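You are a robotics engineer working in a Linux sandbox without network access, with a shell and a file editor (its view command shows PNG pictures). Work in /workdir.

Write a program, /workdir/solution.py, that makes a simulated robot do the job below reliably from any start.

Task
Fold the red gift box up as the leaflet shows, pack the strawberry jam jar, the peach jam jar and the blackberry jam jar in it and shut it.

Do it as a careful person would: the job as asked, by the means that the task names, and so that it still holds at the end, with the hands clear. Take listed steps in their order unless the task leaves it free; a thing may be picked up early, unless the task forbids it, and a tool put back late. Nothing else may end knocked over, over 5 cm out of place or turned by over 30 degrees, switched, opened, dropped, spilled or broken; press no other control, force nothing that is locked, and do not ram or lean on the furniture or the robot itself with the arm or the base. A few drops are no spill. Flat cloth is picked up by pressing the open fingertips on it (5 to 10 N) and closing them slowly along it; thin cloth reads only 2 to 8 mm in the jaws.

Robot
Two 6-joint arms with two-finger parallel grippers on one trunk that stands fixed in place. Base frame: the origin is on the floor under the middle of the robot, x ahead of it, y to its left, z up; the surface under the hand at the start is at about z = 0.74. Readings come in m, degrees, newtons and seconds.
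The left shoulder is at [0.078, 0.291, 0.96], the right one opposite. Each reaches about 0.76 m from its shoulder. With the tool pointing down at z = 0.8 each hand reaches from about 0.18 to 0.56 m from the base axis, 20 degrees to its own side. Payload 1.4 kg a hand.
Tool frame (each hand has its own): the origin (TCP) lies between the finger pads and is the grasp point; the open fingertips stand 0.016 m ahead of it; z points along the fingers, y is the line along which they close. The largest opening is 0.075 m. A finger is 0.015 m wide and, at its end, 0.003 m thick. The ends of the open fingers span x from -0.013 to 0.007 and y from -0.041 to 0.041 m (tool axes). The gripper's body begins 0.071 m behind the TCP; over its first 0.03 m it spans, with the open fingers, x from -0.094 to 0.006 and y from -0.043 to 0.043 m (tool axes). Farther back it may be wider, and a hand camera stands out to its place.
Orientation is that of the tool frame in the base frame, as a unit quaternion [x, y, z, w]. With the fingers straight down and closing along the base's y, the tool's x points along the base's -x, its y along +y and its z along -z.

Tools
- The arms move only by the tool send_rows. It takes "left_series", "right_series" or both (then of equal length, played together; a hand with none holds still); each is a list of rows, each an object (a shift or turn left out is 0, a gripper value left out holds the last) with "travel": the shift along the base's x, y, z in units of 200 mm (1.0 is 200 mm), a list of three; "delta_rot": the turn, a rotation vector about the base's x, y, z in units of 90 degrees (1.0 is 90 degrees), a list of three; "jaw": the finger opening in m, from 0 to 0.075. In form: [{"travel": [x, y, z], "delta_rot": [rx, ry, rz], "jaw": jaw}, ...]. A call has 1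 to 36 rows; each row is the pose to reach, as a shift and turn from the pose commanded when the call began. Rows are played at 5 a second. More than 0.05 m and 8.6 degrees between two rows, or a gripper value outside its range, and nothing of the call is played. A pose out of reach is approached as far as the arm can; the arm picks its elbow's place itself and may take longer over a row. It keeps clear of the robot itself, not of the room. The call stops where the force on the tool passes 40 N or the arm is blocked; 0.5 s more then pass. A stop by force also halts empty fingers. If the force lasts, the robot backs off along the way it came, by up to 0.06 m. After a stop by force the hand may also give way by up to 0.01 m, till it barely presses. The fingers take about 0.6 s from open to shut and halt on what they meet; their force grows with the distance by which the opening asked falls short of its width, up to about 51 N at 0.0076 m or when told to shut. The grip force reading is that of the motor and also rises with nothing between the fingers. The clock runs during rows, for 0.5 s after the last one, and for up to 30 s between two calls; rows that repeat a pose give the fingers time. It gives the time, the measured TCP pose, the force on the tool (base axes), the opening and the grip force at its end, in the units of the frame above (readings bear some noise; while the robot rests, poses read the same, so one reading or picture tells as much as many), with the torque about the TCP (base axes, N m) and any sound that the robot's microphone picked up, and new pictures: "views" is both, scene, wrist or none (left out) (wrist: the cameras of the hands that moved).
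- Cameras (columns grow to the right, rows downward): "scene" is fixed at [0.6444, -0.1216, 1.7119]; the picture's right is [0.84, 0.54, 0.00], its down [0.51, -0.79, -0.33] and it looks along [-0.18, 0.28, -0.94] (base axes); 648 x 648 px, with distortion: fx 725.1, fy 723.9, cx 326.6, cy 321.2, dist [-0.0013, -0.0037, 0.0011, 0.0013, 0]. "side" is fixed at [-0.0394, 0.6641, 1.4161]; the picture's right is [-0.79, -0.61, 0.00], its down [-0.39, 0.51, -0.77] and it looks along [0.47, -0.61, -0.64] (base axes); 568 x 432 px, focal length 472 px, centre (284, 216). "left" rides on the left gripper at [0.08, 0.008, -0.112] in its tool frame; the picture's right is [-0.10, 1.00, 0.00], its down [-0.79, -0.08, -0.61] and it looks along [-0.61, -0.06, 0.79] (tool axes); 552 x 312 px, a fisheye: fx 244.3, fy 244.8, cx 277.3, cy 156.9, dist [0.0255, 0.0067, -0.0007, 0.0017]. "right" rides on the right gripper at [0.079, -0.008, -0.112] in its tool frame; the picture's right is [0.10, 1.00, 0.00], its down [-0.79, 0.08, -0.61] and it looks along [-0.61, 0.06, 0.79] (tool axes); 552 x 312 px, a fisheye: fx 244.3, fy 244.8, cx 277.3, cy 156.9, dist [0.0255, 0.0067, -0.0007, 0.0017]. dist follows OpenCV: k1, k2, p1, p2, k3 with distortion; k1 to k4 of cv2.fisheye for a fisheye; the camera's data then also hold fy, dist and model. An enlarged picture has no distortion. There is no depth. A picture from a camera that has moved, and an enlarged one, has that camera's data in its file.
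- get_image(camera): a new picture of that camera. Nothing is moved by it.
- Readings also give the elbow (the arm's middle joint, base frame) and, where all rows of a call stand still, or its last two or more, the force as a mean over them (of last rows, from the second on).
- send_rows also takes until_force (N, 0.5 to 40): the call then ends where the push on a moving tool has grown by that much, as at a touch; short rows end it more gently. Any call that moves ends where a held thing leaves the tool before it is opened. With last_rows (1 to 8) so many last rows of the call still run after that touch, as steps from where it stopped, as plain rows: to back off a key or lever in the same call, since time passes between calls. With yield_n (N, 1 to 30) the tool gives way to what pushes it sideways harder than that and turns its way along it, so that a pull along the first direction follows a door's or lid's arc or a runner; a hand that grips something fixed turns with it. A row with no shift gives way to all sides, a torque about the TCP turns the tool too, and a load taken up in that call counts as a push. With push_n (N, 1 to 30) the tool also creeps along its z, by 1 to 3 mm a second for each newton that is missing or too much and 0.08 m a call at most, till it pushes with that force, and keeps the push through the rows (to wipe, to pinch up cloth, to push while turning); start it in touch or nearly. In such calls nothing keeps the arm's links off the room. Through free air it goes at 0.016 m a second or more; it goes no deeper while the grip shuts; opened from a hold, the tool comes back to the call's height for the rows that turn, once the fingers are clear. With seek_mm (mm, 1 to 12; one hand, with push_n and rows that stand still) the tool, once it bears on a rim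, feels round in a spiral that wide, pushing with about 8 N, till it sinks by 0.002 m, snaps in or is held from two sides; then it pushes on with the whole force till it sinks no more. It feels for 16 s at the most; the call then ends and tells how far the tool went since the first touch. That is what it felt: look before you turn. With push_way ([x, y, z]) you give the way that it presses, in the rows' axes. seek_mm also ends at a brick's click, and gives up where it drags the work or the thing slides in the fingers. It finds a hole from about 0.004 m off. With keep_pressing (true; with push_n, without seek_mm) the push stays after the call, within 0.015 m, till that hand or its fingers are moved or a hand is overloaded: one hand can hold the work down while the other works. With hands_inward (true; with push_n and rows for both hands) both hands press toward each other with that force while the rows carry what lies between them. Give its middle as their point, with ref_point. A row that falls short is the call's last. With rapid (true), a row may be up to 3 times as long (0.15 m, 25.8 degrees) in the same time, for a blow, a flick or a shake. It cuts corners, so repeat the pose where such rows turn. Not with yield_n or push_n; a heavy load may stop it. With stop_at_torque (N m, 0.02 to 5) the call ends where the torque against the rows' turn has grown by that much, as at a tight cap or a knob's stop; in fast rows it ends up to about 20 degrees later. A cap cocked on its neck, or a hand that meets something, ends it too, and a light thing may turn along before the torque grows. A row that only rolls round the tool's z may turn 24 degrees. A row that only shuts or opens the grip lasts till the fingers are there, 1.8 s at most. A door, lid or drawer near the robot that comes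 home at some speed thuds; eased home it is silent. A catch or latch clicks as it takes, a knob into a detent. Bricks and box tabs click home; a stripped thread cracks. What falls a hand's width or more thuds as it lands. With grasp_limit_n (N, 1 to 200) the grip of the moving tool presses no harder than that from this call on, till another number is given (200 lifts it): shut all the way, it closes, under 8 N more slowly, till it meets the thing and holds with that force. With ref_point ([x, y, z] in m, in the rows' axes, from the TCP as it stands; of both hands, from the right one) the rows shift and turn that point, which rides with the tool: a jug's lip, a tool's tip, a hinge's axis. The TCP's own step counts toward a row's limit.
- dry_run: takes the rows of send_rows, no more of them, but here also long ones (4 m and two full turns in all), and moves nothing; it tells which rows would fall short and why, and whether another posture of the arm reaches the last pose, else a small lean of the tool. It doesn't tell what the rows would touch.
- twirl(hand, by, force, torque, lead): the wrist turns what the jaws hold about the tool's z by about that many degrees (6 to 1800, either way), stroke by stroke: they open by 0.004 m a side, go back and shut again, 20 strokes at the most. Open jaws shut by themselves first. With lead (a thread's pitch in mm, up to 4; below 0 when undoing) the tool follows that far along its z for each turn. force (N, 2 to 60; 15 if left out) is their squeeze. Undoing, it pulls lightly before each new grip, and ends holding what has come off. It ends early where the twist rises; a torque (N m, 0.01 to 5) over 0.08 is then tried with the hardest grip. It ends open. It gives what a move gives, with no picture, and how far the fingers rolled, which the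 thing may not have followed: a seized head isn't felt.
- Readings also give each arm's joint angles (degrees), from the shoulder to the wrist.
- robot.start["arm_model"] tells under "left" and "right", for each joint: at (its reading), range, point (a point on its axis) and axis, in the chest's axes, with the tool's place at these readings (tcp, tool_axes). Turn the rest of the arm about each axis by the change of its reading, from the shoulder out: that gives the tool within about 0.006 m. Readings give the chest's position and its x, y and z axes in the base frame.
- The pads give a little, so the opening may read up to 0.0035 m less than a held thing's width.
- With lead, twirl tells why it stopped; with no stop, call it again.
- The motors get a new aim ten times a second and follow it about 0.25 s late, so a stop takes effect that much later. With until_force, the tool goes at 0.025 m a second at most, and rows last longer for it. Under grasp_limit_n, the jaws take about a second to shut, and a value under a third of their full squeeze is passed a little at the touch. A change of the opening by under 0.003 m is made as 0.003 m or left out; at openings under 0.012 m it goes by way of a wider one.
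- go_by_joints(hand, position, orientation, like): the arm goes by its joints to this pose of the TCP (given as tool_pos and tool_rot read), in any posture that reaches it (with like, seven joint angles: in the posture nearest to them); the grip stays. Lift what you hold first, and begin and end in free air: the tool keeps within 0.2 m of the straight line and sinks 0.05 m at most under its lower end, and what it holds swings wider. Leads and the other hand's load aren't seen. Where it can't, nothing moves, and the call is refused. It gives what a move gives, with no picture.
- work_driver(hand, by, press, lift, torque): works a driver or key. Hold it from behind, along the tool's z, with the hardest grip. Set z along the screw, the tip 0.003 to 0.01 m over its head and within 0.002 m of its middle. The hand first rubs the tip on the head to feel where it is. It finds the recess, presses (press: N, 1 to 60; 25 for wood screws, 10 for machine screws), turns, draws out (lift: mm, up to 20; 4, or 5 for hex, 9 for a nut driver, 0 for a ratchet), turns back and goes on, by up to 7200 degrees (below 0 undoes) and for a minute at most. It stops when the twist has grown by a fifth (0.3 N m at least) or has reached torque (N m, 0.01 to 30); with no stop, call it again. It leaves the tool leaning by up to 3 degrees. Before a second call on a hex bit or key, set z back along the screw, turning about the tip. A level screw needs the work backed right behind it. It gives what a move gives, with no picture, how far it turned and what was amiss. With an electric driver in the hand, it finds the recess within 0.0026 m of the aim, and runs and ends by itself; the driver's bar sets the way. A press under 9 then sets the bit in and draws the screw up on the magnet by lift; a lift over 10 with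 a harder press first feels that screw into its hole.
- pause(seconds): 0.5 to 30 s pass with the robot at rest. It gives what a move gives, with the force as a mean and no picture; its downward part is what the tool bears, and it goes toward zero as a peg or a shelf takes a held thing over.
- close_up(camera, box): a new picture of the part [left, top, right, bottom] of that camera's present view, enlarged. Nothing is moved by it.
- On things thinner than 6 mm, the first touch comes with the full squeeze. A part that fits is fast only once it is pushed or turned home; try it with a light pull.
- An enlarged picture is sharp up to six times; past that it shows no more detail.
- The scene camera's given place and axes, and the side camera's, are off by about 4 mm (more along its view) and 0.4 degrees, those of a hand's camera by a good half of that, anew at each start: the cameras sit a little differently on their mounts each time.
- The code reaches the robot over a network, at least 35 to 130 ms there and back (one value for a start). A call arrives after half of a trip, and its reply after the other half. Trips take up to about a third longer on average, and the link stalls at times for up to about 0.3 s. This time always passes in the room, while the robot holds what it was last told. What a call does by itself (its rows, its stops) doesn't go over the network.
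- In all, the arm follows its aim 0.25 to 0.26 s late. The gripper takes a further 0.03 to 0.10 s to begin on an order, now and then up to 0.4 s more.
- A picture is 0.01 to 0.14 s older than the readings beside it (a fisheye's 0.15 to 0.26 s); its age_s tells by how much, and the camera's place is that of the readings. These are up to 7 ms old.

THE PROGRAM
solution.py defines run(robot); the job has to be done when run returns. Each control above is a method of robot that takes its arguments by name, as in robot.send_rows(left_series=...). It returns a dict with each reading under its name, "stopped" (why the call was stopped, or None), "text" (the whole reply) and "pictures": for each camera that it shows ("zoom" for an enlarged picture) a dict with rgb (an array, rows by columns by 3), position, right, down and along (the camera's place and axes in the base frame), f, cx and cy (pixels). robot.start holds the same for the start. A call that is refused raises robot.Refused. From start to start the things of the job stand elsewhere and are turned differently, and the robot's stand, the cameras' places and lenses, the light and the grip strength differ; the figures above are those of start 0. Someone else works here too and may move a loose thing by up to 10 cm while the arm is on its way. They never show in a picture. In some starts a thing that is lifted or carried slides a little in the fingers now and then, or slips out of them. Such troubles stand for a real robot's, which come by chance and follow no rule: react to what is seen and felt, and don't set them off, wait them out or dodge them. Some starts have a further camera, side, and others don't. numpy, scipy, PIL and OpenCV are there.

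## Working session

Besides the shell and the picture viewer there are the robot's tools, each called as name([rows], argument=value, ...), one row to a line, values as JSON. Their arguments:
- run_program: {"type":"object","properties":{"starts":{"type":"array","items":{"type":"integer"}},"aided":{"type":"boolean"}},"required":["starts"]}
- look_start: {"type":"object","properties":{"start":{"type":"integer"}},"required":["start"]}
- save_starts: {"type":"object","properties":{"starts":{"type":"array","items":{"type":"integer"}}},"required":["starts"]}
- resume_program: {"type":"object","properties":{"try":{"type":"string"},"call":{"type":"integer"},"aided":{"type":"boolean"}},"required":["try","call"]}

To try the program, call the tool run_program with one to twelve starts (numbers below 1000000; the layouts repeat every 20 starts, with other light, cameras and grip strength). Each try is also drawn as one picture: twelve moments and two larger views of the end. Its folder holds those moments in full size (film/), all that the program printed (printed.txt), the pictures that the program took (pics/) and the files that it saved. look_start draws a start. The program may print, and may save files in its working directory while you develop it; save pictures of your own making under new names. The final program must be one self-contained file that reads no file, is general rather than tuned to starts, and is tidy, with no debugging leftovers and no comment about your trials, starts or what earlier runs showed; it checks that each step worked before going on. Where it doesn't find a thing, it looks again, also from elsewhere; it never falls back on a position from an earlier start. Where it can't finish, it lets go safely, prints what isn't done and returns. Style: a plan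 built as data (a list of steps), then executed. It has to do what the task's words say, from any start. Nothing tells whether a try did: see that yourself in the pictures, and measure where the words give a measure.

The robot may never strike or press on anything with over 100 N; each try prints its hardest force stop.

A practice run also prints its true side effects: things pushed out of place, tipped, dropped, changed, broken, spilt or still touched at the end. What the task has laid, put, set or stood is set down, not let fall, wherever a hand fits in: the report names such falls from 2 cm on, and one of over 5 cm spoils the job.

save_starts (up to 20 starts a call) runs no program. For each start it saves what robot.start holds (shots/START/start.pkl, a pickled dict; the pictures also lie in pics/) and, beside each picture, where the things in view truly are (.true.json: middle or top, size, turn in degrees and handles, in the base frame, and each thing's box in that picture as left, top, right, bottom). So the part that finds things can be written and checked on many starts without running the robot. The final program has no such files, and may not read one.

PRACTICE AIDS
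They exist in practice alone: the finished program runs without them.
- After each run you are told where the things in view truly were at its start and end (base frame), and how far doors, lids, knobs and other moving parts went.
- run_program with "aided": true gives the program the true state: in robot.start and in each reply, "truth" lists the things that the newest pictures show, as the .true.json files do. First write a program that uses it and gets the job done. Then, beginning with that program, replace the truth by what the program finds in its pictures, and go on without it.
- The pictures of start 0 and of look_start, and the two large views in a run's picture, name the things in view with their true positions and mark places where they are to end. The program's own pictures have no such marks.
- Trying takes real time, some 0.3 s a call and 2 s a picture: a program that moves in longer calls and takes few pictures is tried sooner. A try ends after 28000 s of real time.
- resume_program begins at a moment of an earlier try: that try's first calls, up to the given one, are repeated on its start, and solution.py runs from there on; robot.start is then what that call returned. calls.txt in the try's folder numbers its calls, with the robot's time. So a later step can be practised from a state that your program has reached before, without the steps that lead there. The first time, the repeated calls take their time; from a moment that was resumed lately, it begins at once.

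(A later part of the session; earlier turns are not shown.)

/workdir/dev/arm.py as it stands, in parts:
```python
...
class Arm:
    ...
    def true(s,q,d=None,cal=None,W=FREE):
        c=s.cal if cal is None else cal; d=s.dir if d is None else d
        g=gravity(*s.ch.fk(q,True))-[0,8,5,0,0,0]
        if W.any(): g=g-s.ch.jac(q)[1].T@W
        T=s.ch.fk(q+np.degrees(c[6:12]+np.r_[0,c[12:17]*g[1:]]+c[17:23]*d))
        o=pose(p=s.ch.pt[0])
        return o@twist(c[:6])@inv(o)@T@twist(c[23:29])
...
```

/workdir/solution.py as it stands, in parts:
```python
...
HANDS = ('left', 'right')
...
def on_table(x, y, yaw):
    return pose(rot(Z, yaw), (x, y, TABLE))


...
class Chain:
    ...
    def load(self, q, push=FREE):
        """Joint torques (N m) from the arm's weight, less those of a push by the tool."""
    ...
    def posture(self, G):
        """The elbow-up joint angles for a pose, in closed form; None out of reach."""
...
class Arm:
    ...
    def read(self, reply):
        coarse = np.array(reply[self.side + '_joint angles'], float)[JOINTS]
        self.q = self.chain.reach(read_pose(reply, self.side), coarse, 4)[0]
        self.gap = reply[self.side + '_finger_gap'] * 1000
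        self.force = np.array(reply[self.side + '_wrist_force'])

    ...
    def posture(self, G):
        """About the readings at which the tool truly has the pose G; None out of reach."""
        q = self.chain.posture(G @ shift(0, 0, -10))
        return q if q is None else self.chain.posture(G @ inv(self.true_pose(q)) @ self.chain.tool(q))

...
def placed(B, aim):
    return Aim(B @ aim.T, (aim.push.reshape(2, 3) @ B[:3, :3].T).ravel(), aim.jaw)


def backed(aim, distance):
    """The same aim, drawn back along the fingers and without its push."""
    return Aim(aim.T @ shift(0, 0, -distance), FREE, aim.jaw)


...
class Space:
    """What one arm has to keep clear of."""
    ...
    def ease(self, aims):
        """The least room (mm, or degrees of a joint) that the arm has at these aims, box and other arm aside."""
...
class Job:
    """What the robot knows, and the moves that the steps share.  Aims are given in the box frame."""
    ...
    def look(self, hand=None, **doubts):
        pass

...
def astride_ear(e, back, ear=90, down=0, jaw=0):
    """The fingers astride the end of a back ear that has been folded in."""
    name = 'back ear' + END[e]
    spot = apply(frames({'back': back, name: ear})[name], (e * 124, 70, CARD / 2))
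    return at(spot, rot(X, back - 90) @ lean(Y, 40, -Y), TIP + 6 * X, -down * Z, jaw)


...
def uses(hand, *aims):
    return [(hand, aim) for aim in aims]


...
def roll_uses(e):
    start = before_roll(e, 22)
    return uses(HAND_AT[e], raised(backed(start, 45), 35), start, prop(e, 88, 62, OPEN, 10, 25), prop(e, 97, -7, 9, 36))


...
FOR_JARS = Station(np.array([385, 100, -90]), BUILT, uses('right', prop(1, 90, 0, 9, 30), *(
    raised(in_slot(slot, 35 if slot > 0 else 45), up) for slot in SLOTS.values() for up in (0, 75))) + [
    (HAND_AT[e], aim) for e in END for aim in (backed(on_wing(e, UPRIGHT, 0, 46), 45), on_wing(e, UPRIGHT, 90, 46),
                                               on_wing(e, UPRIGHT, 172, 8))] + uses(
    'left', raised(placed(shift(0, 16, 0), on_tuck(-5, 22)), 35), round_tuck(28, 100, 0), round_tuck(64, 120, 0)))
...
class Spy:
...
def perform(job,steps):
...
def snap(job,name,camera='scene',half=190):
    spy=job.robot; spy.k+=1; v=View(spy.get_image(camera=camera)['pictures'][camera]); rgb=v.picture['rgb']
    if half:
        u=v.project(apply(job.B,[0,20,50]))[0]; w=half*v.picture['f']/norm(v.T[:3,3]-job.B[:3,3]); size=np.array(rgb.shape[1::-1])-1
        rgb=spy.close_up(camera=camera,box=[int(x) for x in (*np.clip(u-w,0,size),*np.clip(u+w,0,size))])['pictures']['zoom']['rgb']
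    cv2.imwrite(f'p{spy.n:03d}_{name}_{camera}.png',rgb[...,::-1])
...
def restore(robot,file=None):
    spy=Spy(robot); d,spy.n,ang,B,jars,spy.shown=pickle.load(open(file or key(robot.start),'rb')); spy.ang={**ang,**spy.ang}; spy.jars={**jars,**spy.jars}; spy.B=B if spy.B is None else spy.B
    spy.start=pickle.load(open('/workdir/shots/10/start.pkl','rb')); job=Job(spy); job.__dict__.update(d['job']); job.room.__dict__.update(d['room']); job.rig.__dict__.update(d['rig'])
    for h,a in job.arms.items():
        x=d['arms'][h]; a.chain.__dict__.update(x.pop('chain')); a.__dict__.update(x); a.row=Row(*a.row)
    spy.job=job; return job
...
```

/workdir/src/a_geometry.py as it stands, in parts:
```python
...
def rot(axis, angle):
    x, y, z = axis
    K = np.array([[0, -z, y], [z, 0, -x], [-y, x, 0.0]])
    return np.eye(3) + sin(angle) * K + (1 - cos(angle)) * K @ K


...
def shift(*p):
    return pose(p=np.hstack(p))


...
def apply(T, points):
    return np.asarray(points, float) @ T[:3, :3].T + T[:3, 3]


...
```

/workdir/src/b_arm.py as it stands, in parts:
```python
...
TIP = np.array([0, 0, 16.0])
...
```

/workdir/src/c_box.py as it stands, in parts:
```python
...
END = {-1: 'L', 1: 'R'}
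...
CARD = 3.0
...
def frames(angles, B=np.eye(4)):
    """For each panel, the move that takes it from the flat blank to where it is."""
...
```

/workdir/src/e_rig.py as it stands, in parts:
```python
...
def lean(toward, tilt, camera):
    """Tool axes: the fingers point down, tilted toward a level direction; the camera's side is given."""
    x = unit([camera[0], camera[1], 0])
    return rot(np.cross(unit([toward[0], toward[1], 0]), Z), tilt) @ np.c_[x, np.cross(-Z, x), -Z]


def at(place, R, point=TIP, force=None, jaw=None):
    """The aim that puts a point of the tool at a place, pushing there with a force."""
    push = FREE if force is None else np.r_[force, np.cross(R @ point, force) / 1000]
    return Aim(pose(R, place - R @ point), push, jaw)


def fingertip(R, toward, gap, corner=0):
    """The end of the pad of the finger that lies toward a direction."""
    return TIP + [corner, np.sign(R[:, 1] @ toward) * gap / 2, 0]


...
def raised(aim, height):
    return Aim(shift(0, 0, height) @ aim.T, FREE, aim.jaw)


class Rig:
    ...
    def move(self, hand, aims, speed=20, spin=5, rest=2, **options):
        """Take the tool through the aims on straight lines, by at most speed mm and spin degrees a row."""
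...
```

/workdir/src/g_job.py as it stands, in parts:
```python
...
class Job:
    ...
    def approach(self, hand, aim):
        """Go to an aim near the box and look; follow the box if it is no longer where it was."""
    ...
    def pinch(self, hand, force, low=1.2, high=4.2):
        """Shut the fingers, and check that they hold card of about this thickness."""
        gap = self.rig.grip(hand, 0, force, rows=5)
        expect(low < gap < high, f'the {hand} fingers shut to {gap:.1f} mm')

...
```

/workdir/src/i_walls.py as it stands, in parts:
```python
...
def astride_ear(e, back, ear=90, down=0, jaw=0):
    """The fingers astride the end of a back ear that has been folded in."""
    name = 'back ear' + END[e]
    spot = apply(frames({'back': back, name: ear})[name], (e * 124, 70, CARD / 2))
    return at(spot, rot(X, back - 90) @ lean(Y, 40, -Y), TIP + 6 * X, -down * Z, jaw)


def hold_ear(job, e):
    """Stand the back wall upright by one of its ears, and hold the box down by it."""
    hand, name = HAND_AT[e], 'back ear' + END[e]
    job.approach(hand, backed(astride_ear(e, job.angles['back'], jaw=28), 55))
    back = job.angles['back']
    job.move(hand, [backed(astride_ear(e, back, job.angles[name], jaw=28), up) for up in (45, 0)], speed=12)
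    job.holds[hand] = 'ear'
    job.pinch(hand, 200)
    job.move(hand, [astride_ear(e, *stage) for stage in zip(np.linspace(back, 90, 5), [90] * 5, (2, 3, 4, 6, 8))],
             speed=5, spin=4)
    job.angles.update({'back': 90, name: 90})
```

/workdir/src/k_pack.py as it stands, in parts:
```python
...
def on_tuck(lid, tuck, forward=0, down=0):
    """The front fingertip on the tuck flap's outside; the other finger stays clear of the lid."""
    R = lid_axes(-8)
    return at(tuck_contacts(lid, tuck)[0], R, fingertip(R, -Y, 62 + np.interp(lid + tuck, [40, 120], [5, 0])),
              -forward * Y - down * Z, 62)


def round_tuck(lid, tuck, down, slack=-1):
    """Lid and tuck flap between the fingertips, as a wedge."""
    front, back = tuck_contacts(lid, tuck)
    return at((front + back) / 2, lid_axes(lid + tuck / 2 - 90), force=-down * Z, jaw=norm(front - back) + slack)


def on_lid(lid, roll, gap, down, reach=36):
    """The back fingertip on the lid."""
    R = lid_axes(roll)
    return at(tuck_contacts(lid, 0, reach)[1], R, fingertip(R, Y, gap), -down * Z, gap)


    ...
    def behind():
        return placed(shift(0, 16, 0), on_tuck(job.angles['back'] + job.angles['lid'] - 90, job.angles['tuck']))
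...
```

```bash
cd /workdir; cat src/k_pack.py src/y_plan.py; cat dev/aid.py dev/x2.py dev/mk.sh dev/from.sh dev/log.sh dev/dry3.py
```

```text
# ---------------------------------------------------------------- the jars

JAR_WEIGHT = np.array([0, 0, 1.0, 0, 0, 0])
JAR_GRIP = np.array([-6, 0, 8.0])       # the point of the tool that goes 11 mm under the middle of a jar's lid


def on_jar(top, toward, tilt, jaw):
    return at(top - 11 * Z, lean(toward, tilt, -toward), JAR_GRIP, jaw=jaw)


def in_slot(slot, tilt):
    return on_jar(np.array([slot, 2, CARD + JAR_HEIGHT]), -X, tilt, JAR_WIDTH)


def choose_grasp(job, top, slot):
    """The way to lean the right hand that leaves it most room, both at the jar and in the box."""
    def worth(azimuth, tilt):
        taking = [raised(on_jar(top, heading(azimuth), tilt, 60), up) for up in (0, 60)]
        return min(space.ease(taking), setting[tilt], 20) - 0.1 * abs(tilt - 20) - 0.02 * abs(azimuth - 50)
    space = Space(job, 'right')
    setting = {tilt: space.ease([placed(job.B, raised(in_slot(slot, tilt), up)) for up in (0, 75)])
               for tilt in range(20 if slot < 0 else 10, 36 if slot > 0 else 51, 5)}
    azimuth, tilt = max(product(range(-60, 151, 15), setting), key=lambda choice: worth(*choice))
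    return heading(azimuth), tilt


def pack_jar(job, name, slot):
    """Take a jar by its lid and stand it in the box, slot mm from the middle."""
    hand = 'right'
    arm = job.arms[hand]
    top = job.room.jars.pop(name)
    toward, tilt = choose_grasp(job, top, slot)
    job.let_go(hand)
    job.travel(hand, raised(on_jar(top, toward, tilt, 60), 55))
    job.rig.move(hand, [raised(on_jar(top, toward, tilt, 60), 8), on_jar(top, toward, tilt, 60)], speed=12)
    job.rig.settle(hand)
    job.pinch(hand, 30, 36, 45)
    rim = [top + JAR_WIDTH / 2 * heading(a) - JAR_HEIGHT * Z for a in range(0, 360, 30)]
    arm.cargo = apply(inv(arm.now), rim)
    job.rig.move(hand, [raised(on_jar(top, toward, tilt, 0), 60)], speed=15, rest=0)
    down = in_slot(slot, tilt)._replace(jaw=None)
    job.approach(hand, raised(in_slot(75, tilt)._replace(jaw=None), 75))
    aside = in_slot(slot - 7 * (slot <= 0), tilt)._replace(push=JAR_WEIGHT, jaw=None)
    job.move(hand, [placed(shift(0, 0, up), aside) for up in (72, 42)], speed=14)
    job.rig.settle(hand)
    job.move(hand, [placed(shift(0, 0, 5), aside), raised(down, 3)._replace(push=JAR_WEIGHT), raised(down, -2)], speed=6)
    arm.cargo = arm.cargo[:0]
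    job.rig.grip(hand, 52)
    job.move(hand, [raised(down, 70), raised(in_slot(100, tilt)._replace(jaw=None), 70)], speed=16, rest=0)


# ---------------------------------------------------------------- the lid

def on_wing(e, angles, wing, gap, push=0, reach=33):
    """The front fingertip on a wing's outside, reach from its crease; the other finger is behind the lid."""
    T = frames({**angles, 'wing' + END[e]: wing})['wing' + END[e]]
    R = rot(X, angles['back'] + angles['lid'] - 90) @ lean(-e * X, 60, e * X)
    point = fingertip(R, -Y, gap + np.interp(wing, [40, 140], [7, 0]), -6)
    return at(apply(T, (e * (79.4 + reach), 156.4, 0)), R, point, push * T[:3, 2], gap)


def on_lid_edge(e, angles, gap):
    """The fingers astride a flat wing, their ends on the lid."""
    R = on_wing(e, angles, 0, 0).T[:3, :3]
    return at(apply(frames(angles)['lid'], (e * 62, 150, CARD / 2)), R, TIP - 6 * X, jaw=gap)


def hold_lid(job, e):
    """Pinch the lid from one side and stand it upright."""
    hand = HAND_AT[e]
    job.approach(hand, backed(on_lid_edge(e, job.angles, 44), 75))
    job.move(hand, [on_lid_edge(e, job.angles, 44)], speed=12)
    job.holds[hand] = 'lid'
    job.pinch(hand, 30)
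    job.angles.update(back=86, lid=2)
    job.move(hand, [on_lid_edge(e, job.angles, 0)], speed=6)


def fold_wing(job, e):
    """Fold a wing right over onto the lid, so that it springs back square; keep hold of both."""
    hand = HAND_AT[e]
    job.approach(hand, backed(placed(shift(0, 15, 0), on_wing(e, job.angles, 0, 46)), 45))
    job.move(hand, [placed(shift(0, 15, 0), on_wing(e, job.angles, 0, 46))], rest=0)
    job.move(hand, [on_wing(e, job.angles, wing, np.interp(wing, [90, 120, 160], [46, 36, 17]),
                            np.interp(wing, [0, 60, 100, 130], [0, 2, 2, 0])) for wing in range(0, 161, 20)], speed=7)
    job.move(hand, [on_wing(e, job.angles, 172, 8)], speed=5, rest=0, grasp_limit_n=12)
    job.holds[hand] = 'wing'
    job.pinch(hand, 12, 4.4, 12)
    job.angles['wing' + END[e]] = 172


def free_wing(job, e):
    hand = HAND_AT[e]
    del job.holds[hand]
    path = [on_wing(e, job.angles, wing, gap) for wing, gap in ((160, 20), (130, 38), (100, 48), (70, 48))]
    job.move(hand, [*path, backed(path[-1], 50)], speed=10, rest=0, grasp_limit_n=200)
    job.angles['wing' + END[e]] = 95


def tuck_contacts(lid, tuck, reach=36):
    """Spots on the outsides of the tuck flap and of the lid, reach from the crease between them."""
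    placed = frames({'back': 90, 'lid': lid, 'tuck': tuck})
    return apply(placed['tuck'], (0, 194.6 + reach, 0)), apply(placed['lid'], (0, 194.6 - reach, 0))


def lid_axes(roll):
    return rot(X, roll) @ lean(X, 5, -X)


def on_tuck(lid, tuck, forward=0, down=0):
    """The front fingertip on the tuck flap's outside; the other finger stays clear of the lid."""
    R = lid_axes(-8)
    return at(tuck_contacts(lid, tuck)[0], R, fingertip(R, -Y, 62 + np.interp(lid + tuck, [40, 120], [5, 0])),
              -forward * Y - down * Z, 62)


def round_tuck(lid, tuck, down, slack=-1):
    """Lid and tuck flap between the fingertips, as a wedge."""
    front, back = tuck_contacts(lid, tuck)
    return at((front + back) / 2, lid_axes(lid + tuck / 2 - 90), force=-down * Z, jaw=norm(front - back) + slack)


def on_lid(lid, roll, gap, down, reach=36):
    """The back fingertip on the lid."""
    R = lid_axes(roll)
    return at(tuck_contacts(lid, 0, reach)[1], R, fingertip(R, Y, gap), -down * Z, gap)


def shut_lid(job):
    """Bend the tuck flap under, swing the lid down until the flap is behind the front wall, and press it home."""
    hand = 'left'

    def behind():
        return placed(shift(0, 16, 0), on_tuck(job.angles['back'] + job.angles['lid'] - 90, job.angles['tuck']))
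    job.approach(hand, raised(behind(), 35))
    job.move(hand, [behind()], rest=0)
    job.move(hand, [on_tuck(*stage) for stage in ((8, 35, 0.3, 2), (16, 44, 0, 3.6), (20, 55, -2, 6), (22, 70, -2, 5.5),
                                                 (24, 85, -2, 5))], speed=5)
    job.rig.settle(hand, 3, 3)
    job.move(hand, [round_tuck(28, 100, 5.5, 2), round_tuck(32, 112, 5), round_tuck(36, 120, 5)], speed=4, spin=3)
    job.move(hand, [round_tuck(lid, 120, 4.2) for lid in (45, 55, 64)], speed=4, spin=3)
    job.rig.settle(hand, 3, 3)
    job.move(hand, [on_lid(64, 22, 48, 5), on_lid(66, 8, 58, 6)], speed=4, spin=3)
    job.move(hand, [on_lid(78, 5, 58, 8), on_lid(90, 5, 58, 9)], speed=4)
    job.move(hand, [on_lid(88, 5, 58, 0), raised(on_lid(90, 5, 58, 0), 30), raised(on_lid(90, 5, 0, 0, 12), 30)], rest=0)
    job.move(hand, [on_lid(89, 5, 0, 0, 12), on_lid(91, 5, 0, 9, 12)], speed=6)
    job.move(hand, [on_lid(90, 5, 0, 0, 12), raised(on_lid(90, 5, 0, 0, 12), 60)], speed=10, rest=0)
    job.angles.update(back=90, lid=90, tuck=90)


# ---------------------------------------------------------------- the plan

def uses(hand, *aims):
    return [(hand, aim) for aim in aims]


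def crease_uses(panel):
    gap = CREASES[panel][1]
    return uses('left', on_crease(panel, -3, 60, gap), on_crease(panel, -3, 4, gap), on_crease(panel, 55, 6, gap))


def pinch_uses(pinch, shapes):
    return uses('left', raised(backed(pinch.astride(20), 45), 25), pinch.astride(20), *map(pinch.aim, shapes))


def end_uses(e):
    """The poses of the hand that folds the ears and creases the flap at one end, and of the one that holds."""
    ears = [on_ear(e, wall, angle) for wall in ('front', 'back') for angle in (0, 50, 90, 130, 175)]
    return uses(HAND_AT[-e], CLAMPS[-e].aim({'front': 90}), backed(CLAMPS[-e].aim({'front': 80}, jaw=30), 50)) + uses(
        HAND_AT[e], *ears, on_ear(e, 'back', 0, 60), scoop(e, 0, 20, 32, 16, 5), backed(scoop(e, 0, 20, 32, 16, 5), 50),
        scoop(e, 70, 55, 32, 22), deep_pinch(e, 42, 50, 60), deep_pinch(e, 0, 105, 0))


def roll_uses(e):
    start = before_roll(e, 22)
    return uses(HAND_AT[e], raised(backed(start, 45), 35), start, prop(e, 88, 62, OPEN, 10, 25), prop(e, 97, -7, 9, 36))


WALLS_UP = {'front': 85, 'back': 80, 'tuck': 20}
BUILT = {**WALLS_UP, **{name + end: 90 for name in ('front ear', 'back ear', 'outer', 'top', 'inner') for end in 'LR'}}
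UPRIGHT = {'back': 86, 'lid': 2}
SLOTS = {'strawberry': 45.5, 'peach': 0, 'blackberry': -45.5}

FOR_FRONT = Station(np.array([375, 220, -5]), FLAT, crease_uses('front') + pinch_uses(
    FRONT_PINCH, [{'front': angle} for angle in (90, 120, 146)]))
FOR_BACK = Station(np.array([385, 160, -24]), {'front': 83}, crease_uses('tuck') + uses(
    'right', on_base(6), on_base(75)) + pinch_uses(TUCK_PINCH, map(back_shape, (30, 65, 100, 125, 150))))
FOR_FLAPS = Station(np.array([375, 225, -90]), WALLS_UP, crease_uses('innerL') + crease_uses('innerR') + uses(
    'left', TUCK_PINCH.aim(WALLS_UP)) + end_uses(1))
FOR_SIDES = Station(np.array([390, 220, -81]), {**WALLS_UP, 'outerR': 22, 'topR': 46, 'innerR': 17},
                    end_uses(-1) + roll_uses(-1) + roll_uses(1) + uses(
    'right', astride_ear(1, 90), backed(astride_ear(1, 55, jaw=28), 55)))
FOR_JARS = Station(np.array([385, 100, -90]), BUILT, uses('right', prop(1, 90, 0, 9, 30), *(
    raised(in_slot(slot, 35 if slot > 0 else 45), up) for slot in SLOTS.values() for up in (0, 75))) + [
    (HAND_AT[e], aim) for e in END for aim in (backed(on_wing(e, UPRIGHT, 0, 46), 45), on_wing(e, UPRIGHT, 90, 46),
                                               on_wing(e, UPRIGHT, 172, 8))] + uses(
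    'left', raised(placed(shift(0, 16, 0), on_tuck(-5, 22)), 35), round_tuck(28, 100, 0), round_tuck(64, 120, 0)))

Step = namedtuple('Step', 'what action arguments', defaults=((),))
PLAN = [
    Step('find the blank and the jars', survey),
    Step('calibrate the right arm', calibrate, ('right',)),
    Step('calibrate the left arm', calibrate, ('left',)),
    Step('turn the blank', turn_blank, (FOR_FRONT,)),
    Step('lift the front wall', lift_flap, ('front',)),
    Step('fold the front wall up', raise_front, (FOR_BACK,)),
    Step('lift the tuck flap', lift_flap, ('tuck',)),
    Step('fold the back wall up', raise_back, (FOR_FLAPS,)),
    Step('lift the right flap', lift_flap, ('innerR',)),
    Step('lift the left flap', lift_flap, ('innerL',)),
    Step('hold the box on the left', clamp_front, (-1,)),
    Step('fold the right back ear in', fold_ear, (1, 'back')),
    Step('fold the right front ear in', fold_ear, (1, 'front')),
    Step('crease the right flap', crease_top, (1,)),
    Step('hold the box on the right', clamp_front, (1, FOR_SIDES)),
    Step('fold the left back ear in', fold_ear, (-1, 'back')),
    Step('fold the left front ear in', fold_ear, (-1, 'front')),
    Step('crease the left flap', crease_top, (-1,)),
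    Step('hold the back wall upright', hold_ear, (1,)),
    Step('roll the left wall in', roll_side, (-1,)),
    Step('roll the right wall in', roll_side, (1,)),
    Step('clear the left hand', Job.park, ('left',)),
    Step('bring the box to the jars', hold_side, (1, FOR_JARS)),
    *(Step(f'pack the {name} jam jar', pack_jar, (name, slot)) for name, slot in SLOTS.items()),
    Step('hold the lid', hold_lid, (-1,)),
    Step('fold the right wing', fold_wing, (1,)),
    Step('fold the left wing', fold_wing, (-1,)),
    Step('let go of the left wing', free_wing, (-1,)),
    Step('let go of the right wing', free_wing, (1,)),
    Step('clear the right hand', Job.park, ('right',)),
    Step('shut the lid', shut_lid),
    Step('clear the left hand', Job.park, ('left',)),
]


# ---- development harness: truth instead of pictures, a log of every call, saved states for resuming
import pickle, os, sys, inspect
TN={'front wall':'front','back wall':'back','lid':'lid','tuck flap':'tuck'}
for e,w in (('L','left'),('R','right')):
    TN.update({f'{w} front ear':'front ear'+e,f'{w} back ear':'back ear'+e,f'{w} lid wing':'wing'+e,f'{w} outer wall':'outer'+e,f'{w} wall top':'top'+e,f'{w} inner wall':'inner'+e})
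class Spy:
    def __init__(s,robot):
        s.r=robot; s.start=robot.start; s.Refused=robot.Refused; s.n=0; s.ang={}; s.B=None; s.jars={}; s.z=(0,0); s.clock=0; s.job=None; s.log=open('log.txt','w'); s.shown={}; s.k=0; s.step=0; s.see(robot.start)
    def see(s,r):
        s.clock=r.get('clock',s.clock)
        for t in r.get('truth',[]):
            n=t['name']
            if n=='red gift box': s.B=on_table(t['centre'][0]*1e3,t['centre'][1]*1e3,t['yaw']); s.z=(t['centre'][2]*1e3-741,t['tilt'])
            elif n[13:] in TN: s.ang[TN[n[13:]]]=t['now']
            elif 'jam' in n: s.jars[n.split()[0]]=(np.array(t['centre'])*1e3+JAR_HEIGHT/2*Z,t['tilt'])
    def __getattr__(s,name):
        f=getattr(s.r,name)
        def call(**k):
            r=f(**k); s.n+=1; s.see(r); s.last=r
            odd={x:r[x] for x in r if not x.startswith(('left_','right_','chest','arm_m')) and x not in ('text','clock','pictures','truth') and 'joints allow' not in x and r[x]}
            if odd: s.say('   !!',str(odd)[:230])
            return r
        return call
    def say(s,*a): print(*a,file=s.log,flush=True)
    def report(s,hands):
        if any(f.function=='calibrate' for f in inspect.stack(0)): return
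        job=s.job; st=[f for f in inspect.stack(0)[2:] if f.function not in ('move','play','<module>','run','main','_run_code','_run_module_as_main','swing','grip','perform')]
        name='/'.join(f.function for f in st[:2][::-1]); i=lambda v:','.join('%.0f'%x for x in v); out=[f'{s.n} {s.clock:.0f}s {name}']
        B=s.B if s.B is not None else job.B
        if B is not None and job.B is not None:
            for h in hands:
                a=job.arms[h]; out.append(f"{h[0]}({i(apply(inv(B)@a.now,TIP))}) e({i(B[:3,:3].T@(apply(a.now,TIP)-apply(a.aim,TIP)))}) g{a.gap:.1f}"+(f" S{s.last[h+'_grasp_force']:.0f}" if a.gap>a.row.jaw+2 else '')+(f" r({i(B[:3,:3].T@w)})" if abs(w:=turn_of(a.now[:3,:3]@a.aim[:3,:3].T)).max()>2.5 else ''))
            for k,v in s.ang.items():
                if abs(v-s.shown.get(k,0))>0.9: out.append(f'{k.replace(" ","")}={v:.0f}'); s.shown[k]=v
            d=np.r_[place_of(inv(job.B)@B),s.z]
            if abs(d).max()>1.6: out.append('box '+i(d))
            for k,(p,t) in s.jars.items():
                if norm(p-s.shown.get(k,p))>1.5: out.append(f'{k[:5]}({i(apply(inv(B),p))})t{t}')
                if k not in s.shown or norm(p-s.shown[k])>1.5: s.shown[k]=p
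        s.say(*out)
def spy_on(job):
    spy=job.robot; spy.job=job
_play=Rig.play
def play(self,plans,*a,**k):
    try: return _play(self,plans,*a,**k)
    finally: self.robot.report(list(plans))
Rig.play=play
SAVE=True
def true_look(job,hand=None,**doubts):
    spy=job.robot; guess=(place_of(job.B),dict(job.angles))
    if SAVE and not (hand is None and job.angles==FLAT and spy.n>30 and spy.n%3):
        views=[job.close_up(surface(job.angles,job.B))]+([job.view(hand)] if hand else [])
        arms={h:(a.now,a.gap,a.body(a.q,a.gap)[1]) for h,a in job.arms.items()}
        pickle.dump(dict(views=[({**v.picture,'rgb':cv2.imencode('.png',v.picture['rgb'])[1]},v.T) for v in views],guess=guess,B=spy.B,ang=dict(spy.ang),jars=dict(spy.jars),step=spy.step,arms=arms),open('look%03d.pkl'%spy.n,'wb'))
    job.B=spy.B if spy.B is not None else job.B; job.angles.update(spy.ang); job.room.jars.update({k:p for k,(p,t) in spy.jars.items() if k in job.room.jars})
def true_up(job): job.B=job.robot.B
def true_jars(job): job.room.jars={k:p for k,(p,t) in job.robot.jars.items()}
Job.true_up=true_up
def perform(job,steps):
    spy=job.robot; spy.job=job
    for k in steps:
        step=PLAN[k]; spy.step=k; spy.say('##',k,step.what,job.B is not None and place_of(job.B).round())
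        try: step.action(job,*step.arguments)
        except Trouble as t:
            import traceback; where='/'.join(f'{f.name}' for f in traceback.extract_tb(t.__traceback__)[1:]); print('TROUBLE',k,step.what,t,where); spy.say('TROUBLE',t,where); snap(job,'trouble'); return False
        if k>1: mark(job)
    return True
def snap(job,name,camera='scene',half=190):
    spy=job.robot; spy.k+=1; v=View(spy.get_image(camera=camera)['pictures'][camera]); rgb=v.picture['rgb']
    if half:
        u=v.project(apply(job.B,[0,20,50]))[0]; w=half*v.picture['f']/norm(v.T[:3,3]-job.B[:3,3]); size=np.array(rgb.shape[1::-1])-1
        rgb=spy.close_up(camera=camera,box=[int(x) for x in (*np.clip(u-w,0,size),*np.clip(u+w,0,size))])['pictures']['zoom']['rgb']
    cv2.imwrite(f'p{spy.n:03d}_{name}_{camera}.png',rgb[...,::-1])
def key(r): return '/workdir/dev/state/n%.1f_%.0f.pkl'%(r['clock'],sum(r['left_joint angles'])+sum(r['right_joint angles']))
def mark(job,name=''):
    spy=job.robot; r=spy.pause(seconds=0.5); job.robot=job.rig.robot=None
    pickle.dump((flatten(job),spy.n,spy.ang,spy.B,spy.jars,spy.shown),open(key(r),'wb')); job.robot=job.rig.robot=spy
    spy.say('MARK',name,spy.n,r['clock'])
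def flatten(job):
    arms={h:{**{k:v for k,v in a.__dict__.items() if k!='chain'},'row':tuple(a.row),'chain':a.chain.__dict__} for h,a in job.arms.items()}
    return dict(job={k:v for k,v in job.__dict__.items() if k not in ('robot','rig','room','arms')},room=job.room.__dict__,arms=arms,rig={k:v for k,v in job.rig.__dict__.items() if k not in ('robot','arms')})
def restore(robot,file=None):
    spy=Spy(robot); d,spy.n,ang,B,jars,spy.shown=pickle.load(open(file or key(robot.start),'rb')); spy.ang={**ang,**spy.ang}; spy.jars={**jars,**spy.jars}; spy.B=B if spy.B is None else spy.B
    spy.start=pickle.load(open('/workdir/shots/10/start.pkl','rb')); job=Job(spy); job.__dict__.update(d['job']); job.room.__dict__.update(d['room']); job.rig.__dict__.update(d['rig'])
    for h,a in job.arms.items():
        x=d['arms'][h]; a.chain.__dict__.update(x.pop('chain')); a.__dict__.update(x); a.row=Row(*a.row)
    spy.job=job; return job
def run(robot):
    Job.look=true_look; Job.find_jars=true_jars; job=Job(Spy(robot))
    perform(job,range(len(PLAN)))
cd /workdir; cat src/[a-y]_*.py dev/aid.py dev/$1.py > solution.py
# usage: from.sh first [last]  -> builds a solution that resumes at PLAN step first
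cd /workdir; cat > dev/x4.py <<F
def run(robot):
    Job.look=true_look; Job.find_jars=true_jars; job=restore(robot)
    perform(job,range($1,${2:-len(PLAN)}))
F
sh dev/mk.sh x4
# usage: log.sh from_step [to_step] [run dir]
d=${3:-$(ls -d /workdir/runs/* | tail -1)}; awk -v a="^## $1 " -v b="^## ${2:-999} " '$0~a{f=1} $0~b{f=0} f' $d/log.txt | grep -v '^MARK' | sed -e 's/approach\/travel/appr/' -e "s/; the commanded pose.*//" | cut -c1-${W:-150}
# offline dry run on an ideal robot.  usage: dry3.py [state clock]
import sys,os,glob,time
os.chdir('/tmp'); exec(open('/workdir/solution.py').read()); exec(open('/workdir/dev/dist.py').read())
N=os.environ.get('S','10'); L=pickle.load(open(f'/workdir/runs/066_start{N}/log.pkl','rb')); st=L['start']
import json; st['truth']=[t for f in glob.glob(f'/workdir/shots/{N}/pics/*.true.json') for t in json.load(open(f))['things'] if 'now' not in t]
if len(sys.argv)>1:
    F=sorted(glob.glob('/workdir/dev/state/n%s*pkl'%sys.argv[1]),key=os.path.getmtime)[-1]; key=lambda r:F if r is st else '/tmp/dry.pkl'
class Rb:
    start=st; Refused=Exception; t=0.
    def send_rows(s,**k):
        s.t+=0.6+0.2*len(k.get('left_series') or k['right_series']); return dict(st,stopped=None,clock=s.t,truth=[],text='')
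    def get_image(s,camera): return dict(pictures=L['scene']['pictures'])
    def close_up(s,**k): return dict(pictures=L['zoom']['pictures'])
    def pause(s,**k): return dict(st,clock=s.t,truth=[])
Arm.read=lambda s,r:None if hasattr(s,'q') else s.__dict__.update(q=np.array(r[s.side+'_joint angles'],float)[JOINTS],gap=75)
snap=lambda *a,**k:None; expect=lambda *a:None; true_look=lambda job,*a,**k:None
W={}; PLAN[1:3]=[Step('cal',lambda job:None)]*2; mark=lambda *a:None
def play(self,plans,*a,**k):
    job=self.robot.job
    if job.B is None: job.B=job.robot.B
    name='/'.join(f.function for f in [f for f in inspect.stack(0)[1:] if f.function not in ('move','play','<module>','run','main','swing','grip','perform')][:2][::-1]); name=str(self.robot.step)+name
    for h,rows in plans.items():
        sp=Space(job,h); arm=job.arms[h]; w=W.setdefault((name,h[0]),{})
        for row in rows[::2]:
            H,Lk=arm.body(row.q,max(row.jaw,40*('pack' in name))); d=dict(joint=arm.chain.margin(row.q),trunk=sp.from_trunk(row.q,row.jaw),room=min(job.room.clearance(H).min(),job.room.clearance(Lk).min()-42),arms=min(t.query(P)[0].min()-a-b for t,a in zip(sp.trees,(0,42)) for P,b in ((H,0),(Lk,42)))-20)
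            for x,v in d.items(): w[x]=min(w.get(x,999),round(v))
    r=_play(self,plans,*a,**k)
    for h in plans: a=job.arms[h]; a.q=a.row.q; a.gap=max(a.row.jaw,40 if 'pack' in PLAN[self.robot.step].what and h=='right' else 2.5) if a.row.jaw or 'lift_flap' not in name else 58
    self.clicks+=1; return r
Rig.play=play; rb=Rb(); t0=time.time()
try: run(rb)
finally:
    for k,w in W.items():
        bad={x:v for x,v in w.items() if v<2}
        if bad: print(*k,bad,end='; ')
    print(); print(*[l.split()[1]+l[l.index('['):].strip().replace(' ','') for l in open('log.txt') if l[:5] in ('## 3 ','## 4 ','## 6 ','## 8 ','## 15','## 23')],'pushes',sum('turn_blank/travel' in l for l in open('log.txt')))
    print('sim %.0f s, cpu %.0f s'%(rb.t,time.time()-t0))
```

```bash
cd /workdir; sh dev/mk.sh x2; cat > dev/ease.py <<'E'
# offline: an ideal job after the survey, for reach questions.  exec it, then use job, sp, show()
import sys,os,glob,json
os.chdir('/tmp'); exec(open('/workdir/solution.py').read())
def setup(N):
    L=pickle.load(open(f'/workdir/runs/066_start{N}/log.pkl','rb')); st=L['start']
    st['truth']=[t for f in glob.glob(f'/workdir/shots/{N}/pics/*.true.json') for t in json.load(open(f))['things'] if 'now' not in t]
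    class Rb:
        start=st; Refused=Exception
    job=Job(Spy(Rb())); job.B=job.robot.B
    return job
job=setup(os.environ.get('S','10')); sp={h:Space(job,h) for h in HANDS}
def show(hand,place,aims):
    for aim in aims:
        a=placed(on_table(*place),aim); q=job.arms[hand].posture(a.T)
        print(hand[0],'ease %.0f'%sp[hand].ease([a]),None if q is None else q.round(),a.T[:3,3].round())
E
cat > /tmp/t1.py <<'E'
exec(open('/workdir/dev/ease.py').read())
print(job.arms['right'].chain.limits.T)
show('right',(390,220,-81),[astride_ear(1,90),astride_ear(1,73),astride_ear(1,55),backed(astride_ear(1,55,jaw=28),55),backed(astride_ear(1,73,jaw=28),55)])
show('right',(390,220,-81),[a for h,a in roll_uses(1)])
show('left',(390,220,-81),[a for h,a in roll_uses(-1)])
print()
show('left',(385,85,-90),[a for h,a in FOR_JARS.uses[-3:]])
E
python3 /tmp/t1.py
```

```text
[[-148.  -88.    2.  -88.    2. -118.]
 [ 173.  118.  175.   88.  178.  118.]]
r ease 40 [ 57.  56.  72.  22. 118.  41.] [408. 134. 781.]
r ease -4 [ 52.  75.  28.  60. 105.  41.] [421. 136. 792.]
r ease -99 None [438. 139. 798.]
r ease -99 None [433. 138. 853.]
r ease 3 [ 54.  65.  35.  63. 105.  42.] [400. 133. 842.]
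r ease 63 [46. 34. 95. 18. 89. 43.] [381.  82. 854.]
r ease 59 [46. 46. 91.  9. 89. 43.] [398. 100. 781.]
r ease 50 [ 40.  45. 110. -38.  62.  64.] [393. 128. 832.]
r ease 16 [ 58.  66.  48.  49. 116.  43.] [390. 136. 781.]
l ease 28 [-24.   2. 136.  21.  64.  -5.] [339. 349. 854.]
l ease 35 [-20.  18. 140.  -1.  66.  -1.] [360. 337. 781.]
l ease 24 [-31.  27. 133.   8.  26.   1.] [365. 308. 832.]
l ease 31 [  6.  14. 144.  -6. 103.  10.] [364. 300. 781.]

l ease -99 None [482.  86. 970.]
l ease 15 [ 34.  42.  72.  73.  79. -56.] [387.  86. 869.]
l ease 45 [ 50.  18. 130.   4. 111. -47.] [359.  86. 827.]
```

```bash
cd /workdir; cat > /tmp/t1.py <<'E'
exec(open('/workdir/dev/ease.py').read())
def astride_ear(e, back, ear=90, down=0, jaw=0):
    name = 'back ear' + END[e]
    spot = apply(frames({'back': back, name: ear})[name], (e * 124, 70, CARD / 2))
    return at(spot, rot(X, 0.2*(back - 90)) @ lean(Y, 40, -Y), TIP + 6 * X, -down * Z, jaw)
show('right',(390,220,-81),[astride_ear(1,90),astride_ear(1,73),astride_ear(1,55),backed(astride_ear(1,55,jaw=28),55),backed(astride_ear(1,73,jaw=28),55)])
for tilt in (15,25,35,45):
  def lid_axes(roll): return rot(X, roll) @ lean(X, tilt, -X)
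  print(tilt)
  show('left',(385,85,-90),[raised(placed(shift(0, 16, 0), on_tuck(-5, 22)), 35), placed(shift(0, 16, 0), on_tuck(-5, 22)),on_tuck(20,55),round_tuck(28, 100, 0), round_tuck(64, 120, 0),on_lid(90,5,58,0)])
E
python3 /tmp/t1.py
```

```text
r ease 40 [ 57.  56.  72.  22. 118.  41.] [408. 134. 781.]
r ease 32 [ 55.  58.  64.  30. 115.  40.] [417. 136. 791.]
r ease 20 [ 54.  63.  52.  40. 112.  40.] [430. 138. 798.]
r ease 26 [ 56.  54.  58.  43. 113.  42.] [400. 133. 844.]
r ease 38 [ 58.  49.  70.  34. 116.  43.] [385. 131. 835.]
15
l ease -99 None [482.  89. 970.]
l ease -99 None [482.  89. 935.]
l ease 19 [ 30.  35.  75.  69.  73. -59.] [401.  89. 906.]
l ease 23 [ 30.  37.  81.  65.  71. -59.] [387.  89. 868.]
l ease 37 [ 46.  13. 138.  -7. 102. -52.] [359.  89. 826.]
l ease 59 [ 38.  23. 116.  28.  81. -52.] [347.  89. 814.]
25
l ease -99 None [482.  92. 969.]
l ease 1 [ 22.  53.  37.  87.  63. -66.] [482.  92. 934.]
l ease 26 [ 26.  30.  84.  62.  64. -61.] [400.  92. 905.]
l ease 30 [ 26.  33.  89.  58.  62. -61.] [387.  92. 867.]
l ease 30 [ 41.  10. 145. -17.  90. -57.] [359.  92. 826.]
l ease 52 [ 33.  19. 123.  19.  71. -55.] [347.  92. 813.]
35
l ease 1 [ 18.  49.  39.  87.  54. -68.] [481.  94. 967.]
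l ease 11 [ 18.  46.  52.  77.  54. -68.] [481.  94. 932.]
l ease 33 [ 22.  26.  91.  55.  54. -63.] [400.  94. 903.]
l ease 37 [ 22.  29.  96.  51.  53. -63.] [386.  94. 866.]
l ease 24 [ 35.  10. 151. -27.  78. -61.] [360.  94. 824.]
l ease 46 [ 28.  17. 129.  11.  61. -58.] [347.  94. 811.]
45
l ease 11 [ 15.  43.  54.  77.  44. -69.] [481.  96. 966.]
l ease 20 [ 15.  42.  63.  68.  44. -69.] [481.  96. 931.]
l ease 40 [ 18.  24.  98.  48.  45. -65.] [400.  96. 902.]
l ease 42 [ 18.  27. 102.  43.  44. -64.] [386.  96. 864.]
l ease 21 [ 28.  12. 154. -36.  64. -64.] [361.  96. 823.]
l ease 41 [ 23.  17. 134.   3.  51. -60.] [348.  96. 810.]
```

```bash
cd /workdir; python3 - <<'E'
import re
p='src/i_walls.py'; s=open(p).read()
s=s.replace("return at(spot, rot(X, back - 90) @ lean(Y, 40, -Y), TIP + 6 * X, -down * Z, jaw)","return at(spot, lean(Y, 22 + back / 5, -Y), TIP + 6 * X, -down * Z, jaw)")
s=s.replace("""    job.holds[hand] = 'ear'
    job.pinch(hand, 200)
    job.move(hand, [astride_ear(e, *stage) for stage in zip(np.linspace(back, 90, 5), [90] * 5, (2, 3, 4, 6, 8))],
             speed=5, spin=4)
""","""    job.holds[hand] = 'ear'
    job.pinch(hand, 15)
    job.move(hand, [astride_ear(e, *stage) for stage in zip(np.linspace(back, 90, 5), [90] * 5, (2, 3, 4, 6, 8))],
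             speed=5, spin=4)
    job.pinch(hand, 200)
""")
open(p,'w').write(s)
p='src/k_pack.py'; s=open(p).read()
s=s.replace("return rot(X, roll) @ lean(X, 5, -X)","return rot(X, roll) @ lean(X, 35, -X)")
s=s.replace("R, fingertip(R, -Y, 62 + np.interp(lid + tuck, [40, 120], [5, 0])),","R, fingertip(R, -Y, 62 + np.interp(lid + tuck, [40, 120], [5, 0]), 6),")
s=s.replace("return at((front + back) / 2, lid_axes(lid + tuck / 2 - 90), force=-down * Z, jaw=norm(front - back) + slack)","return at((front + back) / 2, lid_axes(lid + tuck / 2 - 90), TIP + 6 * X, -down * Z, norm(front - back) + slack)")
s=s.replace("R, fingertip(R, Y, gap), -down * Z, gap)","R, fingertip(R, Y, gap, 6), -down * Z, gap)")
s=s.replace("job.approach(hand, raised(behind(), 35))","job.approach(hand, placed(shift(-45, 5, 20), behind()))")
open(p,'w').write(s)
p='src/y_plan.py'; s=open(p).read()
s=s.replace("raised(placed(shift(0, 16, 0), on_tuck(-5, 22)), 35)","placed(shift(0, 16, 0), on_tuck(-5, 22))")
open(p,'w').write(s)
E
sh dev/mk.sh x2; for s in 10 16; do S=$s python3 dev/dry3.py; done; ls runs/073_start10 | head -20; head -c 600 runs/073_start10/log.txt; grep MARK runs/073_start10/log.txt | tr '\n' ' '; head -3 runs/073_start10/calls.txt; grep MARK runs/072_start10/log.txt | tr '\n' ' '
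```

```text
23pack_jar r {'room': 1}; 24pack_jar r {'room': 1}; 25pack_jar r {'room': 1}; 25pack_jar/pinch r {'room': 1}; 
3[349.135.-94.] 4[372.218.-5.] 6[385.160.-19.] 8[375.225.-90.] 15[390.220.-81.] 23[385.85.-90.] pushes 0
sim 662 s, cpu 19 s
25pack_jar r {'room': 1}; 25pack_jar/pinch r {'room': 1}; 
3[472.194.-76.] 4[461.169.-25.] 6[395.160.-24.] 8[385.225.-90.] 15[390.220.-81.] 23[385.85.-90.] pushes 0
sim 638 s, cpu 17 s
calls.txt
film
film.png
log.txt
look199.pkl
look204.pkl
look222.pkl
look243.pkl
look264.pkl
look272.pkl
look279.pkl
look286.pkl
look308.pkl
look317.pkl
look324.pkl
look331.pkl
look345.pkl
look351.pkl
look371.pkl
p383_trouble_scene.png
## 7 fold the back wall up [385. 195. -24.]
197 348s approach/travel r(83,10,78) e(2,6,3) g0.0 box 0,2,0,1,0
200 351s raise_back r(82,7,12) e(2,0,2) g0.0 front=73
201 353s raise_back r(81,9,5) e(1,1,-0) g0.0 front=69
202 357s approach/travel l(-12,253,56) e(-1,1,-1) g20.5
205 359s raise_back/take l(-4,244,30) e(1,0,-2) g20.5
206 361s raise_back/take l(19,224,15) e(-0,0,0) g20.5
207 363s raise_back/take l(20,223,21) e(1,4,-1) g12.5
208 364s take/pinch l(21,219,23) e(1,1,1) g2.3 S31 tuck=39
209 372s raise_back l(20,-4,174) e(1,6,3) g2.3 S31 back=100 lid=6 tuck=10
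210 374s raise_back/let_go r(83,MARK  219 401.5 MARK  240 442.4 MARK  260 480.3 MARK  269 499.7 MARK  276 514.8 MARK  283 527.9 MARK  301 563.4 MARK  314 587.8 MARK  321 606.1 MARK  328 623.3 MARK  342 654.8 MARK  348 668.5 MARK  365 698.9 1 3.8 s send_rows
2 3.9 s get_image
3 4.4 s close_upgrep: runs/072_start10/log.txt: No such file or directory
```

```bash
cd /workdir; ls runs | tail -8; sed -n '192,200p' runs/073_start10/calls.txt; for d in runs/07[0-2]*; do echo $d; grep MARK $d/log.txt | tr '\n' ' '; done; ls -t dev/state | head -30 | tr '\n' ' '
```

```text
069_start17
069_start7
070_start16
070_start2
071_start16
071_start2
072_start7
073_start10
192 329.2 s send_rows
193 330.3 s send_rows
194 332.7 s send_rows
195 335.0 s send_rows
196 336.1 s pause
197 348.5 s send_rows
198 348.6 s close_up
199 348.8 s get_image
200 350.8 s send_rows
runs/070_start16
runs/070_start2
runs/071_start16
runs/071_start2
runs/072_start7
n698.9_491.pkl n668.5_372.pkl n654.8_463.pkl n623.3_544.pkl n606.1_371.pkl n587.8_405.pkl n563.4_512.pkl n527.9_348.pkl n514.8_433.pkl n499.7_426.pkl n480.3_441.pkl n442.4_529.pkl n401.5_332.pkl n336.1_463.pkl n300.0_508.pkl n264.7_486.pkl n255.8_425.pkl n231.0_452.pkl n206.6_454.pkl n88.2_431.pkl n81.4_430.pkl n81.1_431.pkl n74.7_431.pkl n813.0_330.pkl n799.3_301.pkl n750.4_434.pkl n649.6_588.pkl n629.3_644.pkl n601.8_626.pkl n569.8_566.pkl grep: runs/070_start16/log.txt: No such file or directory
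grep: runs/070_start2/log.txt: No such file or directory
grep: runs/071_start16/log.txt: No such file or directory
grep: runs/071_start2/log.txt: No such file or directory
```

```bash
cd /workdir; cat > dev/x4.py <<'F'
def run(robot):
    Job.look=true_look; Job.find_jars=true_jars; job=restore(robot)
    if perform(job,range(7,32)):
        job.look(); snap(job,'wings'); perform(job,range(32,34)); job.look(); snap(job,'end')
F
sh dev/mk.sh x4; python3 -c "import ast;ast.parse(open('solution.py').read())"
```

```text
(no output)
```

resume_program(try="069_start10", call=196, aided=true)

```text
start 10: the program ran to its end; ended at 726 s after 189 calls; force stops 0; side effects: gift right back ear is still touched; gift left side is still touched; gift left inner is still touched; picture: runs/074_start10/film.png
truly, at the start (base frame, m): red gift box middle [0.349, 0.135, 0.741], turned -94.0 degrees; strawberry jam jar middle [0.284, -0.252, 0.761], turned -77.0 degrees; red gift box inside top [0.353, 0.135, 0.743], turned -94.0 degrees; peach jam jar middle [0.357, -0.235, 0.761], turned -77.0 degrees; blackberry jam jar middle [0.43, -0.218, 0.761], turned -77.0 degrees; tasting jar tray middle [0.357, -0.235, 0.746], turned -77.0 degrees; red gift box front wall middle [0.274, 0.14, 0.741], turned to 0.0 degrees (shut 90.0, open 0.0); red gift box right front ear middle [0.268, 0.033, 0.741], turned to -0.0 degrees (shut 90.0, open 0.0); red gift box right outer wall middle [0.341, 0.015, 0.741], turned to -0.0 degrees (shut 90.0, open 0.0); red gift box right inner wall middle [0.336, -0.049, 0.741], turned to -0.0 degrees (shut 90.0, open 0.0); red gift box back wall middle [0.425, 0.13, 0.741], turned to -0.0 degrees (shut 90.0, open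 0.0); red gift box right wall top middle [0.338, -0.017, 0.741], turned to -0.0 degrees (shut 90.0, open 0.0); red gift box right back ear middle [0.415, 0.022, 0.741], turned to 0.0 degrees (shut 90.0, open 0.0); red gift box left front ear middle [0.283, 0.247, 0.741], turned to -0.0 degrees (shut 90.0, open 0.0); red gift box left outer wall middle [0.358, 0.255, 0.741], turned to -0.0 degrees (shut 90.0, open 0.0); red gift box left back ear middle [0.43, 0.237, 0.741], turned to 0.0 degrees (shut 90.0, open 0.0)
truly, at the end (base frame, m): red gift box middle [0.397, 0.219, 0.741], turned -85.0 degrees; strawberry jam jar middle [0.284, -0.252, 0.761], turned -77.0 degrees; red gift box inside top [0.401, 0.219, 0.743], turned -85.0 degrees; peach jam jar middle [0.357, -0.235, 0.761], turned -77.0 degrees; blackberry jam jar middle [0.43, -0.218, 0.761], turned -77.0 degrees; red gift box left inner wall middle [0.39, 0.303, 0.774], turned to 116.5 degrees (shut 90.0, open 0.0); red gift box left outer wall middle [0.389, 0.309, 0.771], turned to 90.2 degrees (shut 90.0, open 0.0); red gift box left wall top middle [0.389, 0.306, 0.801], turned to 63.3 degrees (shut 90.0, open 0.0); red gift box right back ear middle [0.443, 0.135, 0.774], turned to 88.4 degrees (shut 90.0, open 0.0); red gift box left back ear middle [0.427, 0.309, 0.774], turned to 89.7 degrees (shut 90.0, open 0.0); red gift box left front ear middle [0.356, 0.303, 0.773], turned to 89.7 degrees (shut 90.0, open 0.0); red gift box right outer wall middle [0.407, 0.101, 0.752], turned to 22.1 degrees (shut 90.0, open 0.0); red gift box right front ear middle [0.371, 0.129, 0.773], turned to 91.4 degrees (shut 90.0, open 0.0); red gift box right inner wall middle [0.41, 0.072, 0.798], turned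 to 17.6 degrees (shut 90.0, open 0.0); red gift box right wall top middle [0.41, 0.074, 0.767], turned to 48.6 degrees (shut 90.0, open 0.0); red gift box right lid wing middle [0.489, 0.126, 0.837], turned to 0.5 degrees (shut 90.0, open 0.0)
truly, parts that move: red gift box front wall turns from 90 (shut) to 0 (open) degrees: 0 at the start, 0 to 90.5 on the way, 76 at the end; red gift box right front ear turns from 90 (shut) to 0 (open) degrees: -0 at the start, -1.2 to 172 on the way, 91.4 at the end; red gift box right outer wall turns from 90 (shut) to 0 (open) degrees: -0 at the start, -0.2 to 64.6 on the way, 22.1 at the end; red gift box right inner wall turns from 90 (shut) to 0 (open) degrees: -0 at the start, -0 to 56 on the way, 17.6 at the end; red gift box back wall turns from 90 (shut) to 0 (open) degrees: -0 at the start, -0 to 138.7 on the way, 67 at the end; red gift box right wall top turns from 90 (shut) to 0 (open) degrees: -0 at the start, -1.7 to 94.7 on the way, 48.6 at the end; red gift box right back ear turns from 90 (shut) to 0 (open) degrees: 0 at the start, -4.9 to 167.1 on the way, 88.4 at the end; red gift box left front ear turns from 90 (shut) to 0 (open) degrees: -0 at the start, -1.1 to 172 on the way, 89.7 at the end
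TROUBLE 19 roll the left wall in the tab did not click roll_side/expect
```

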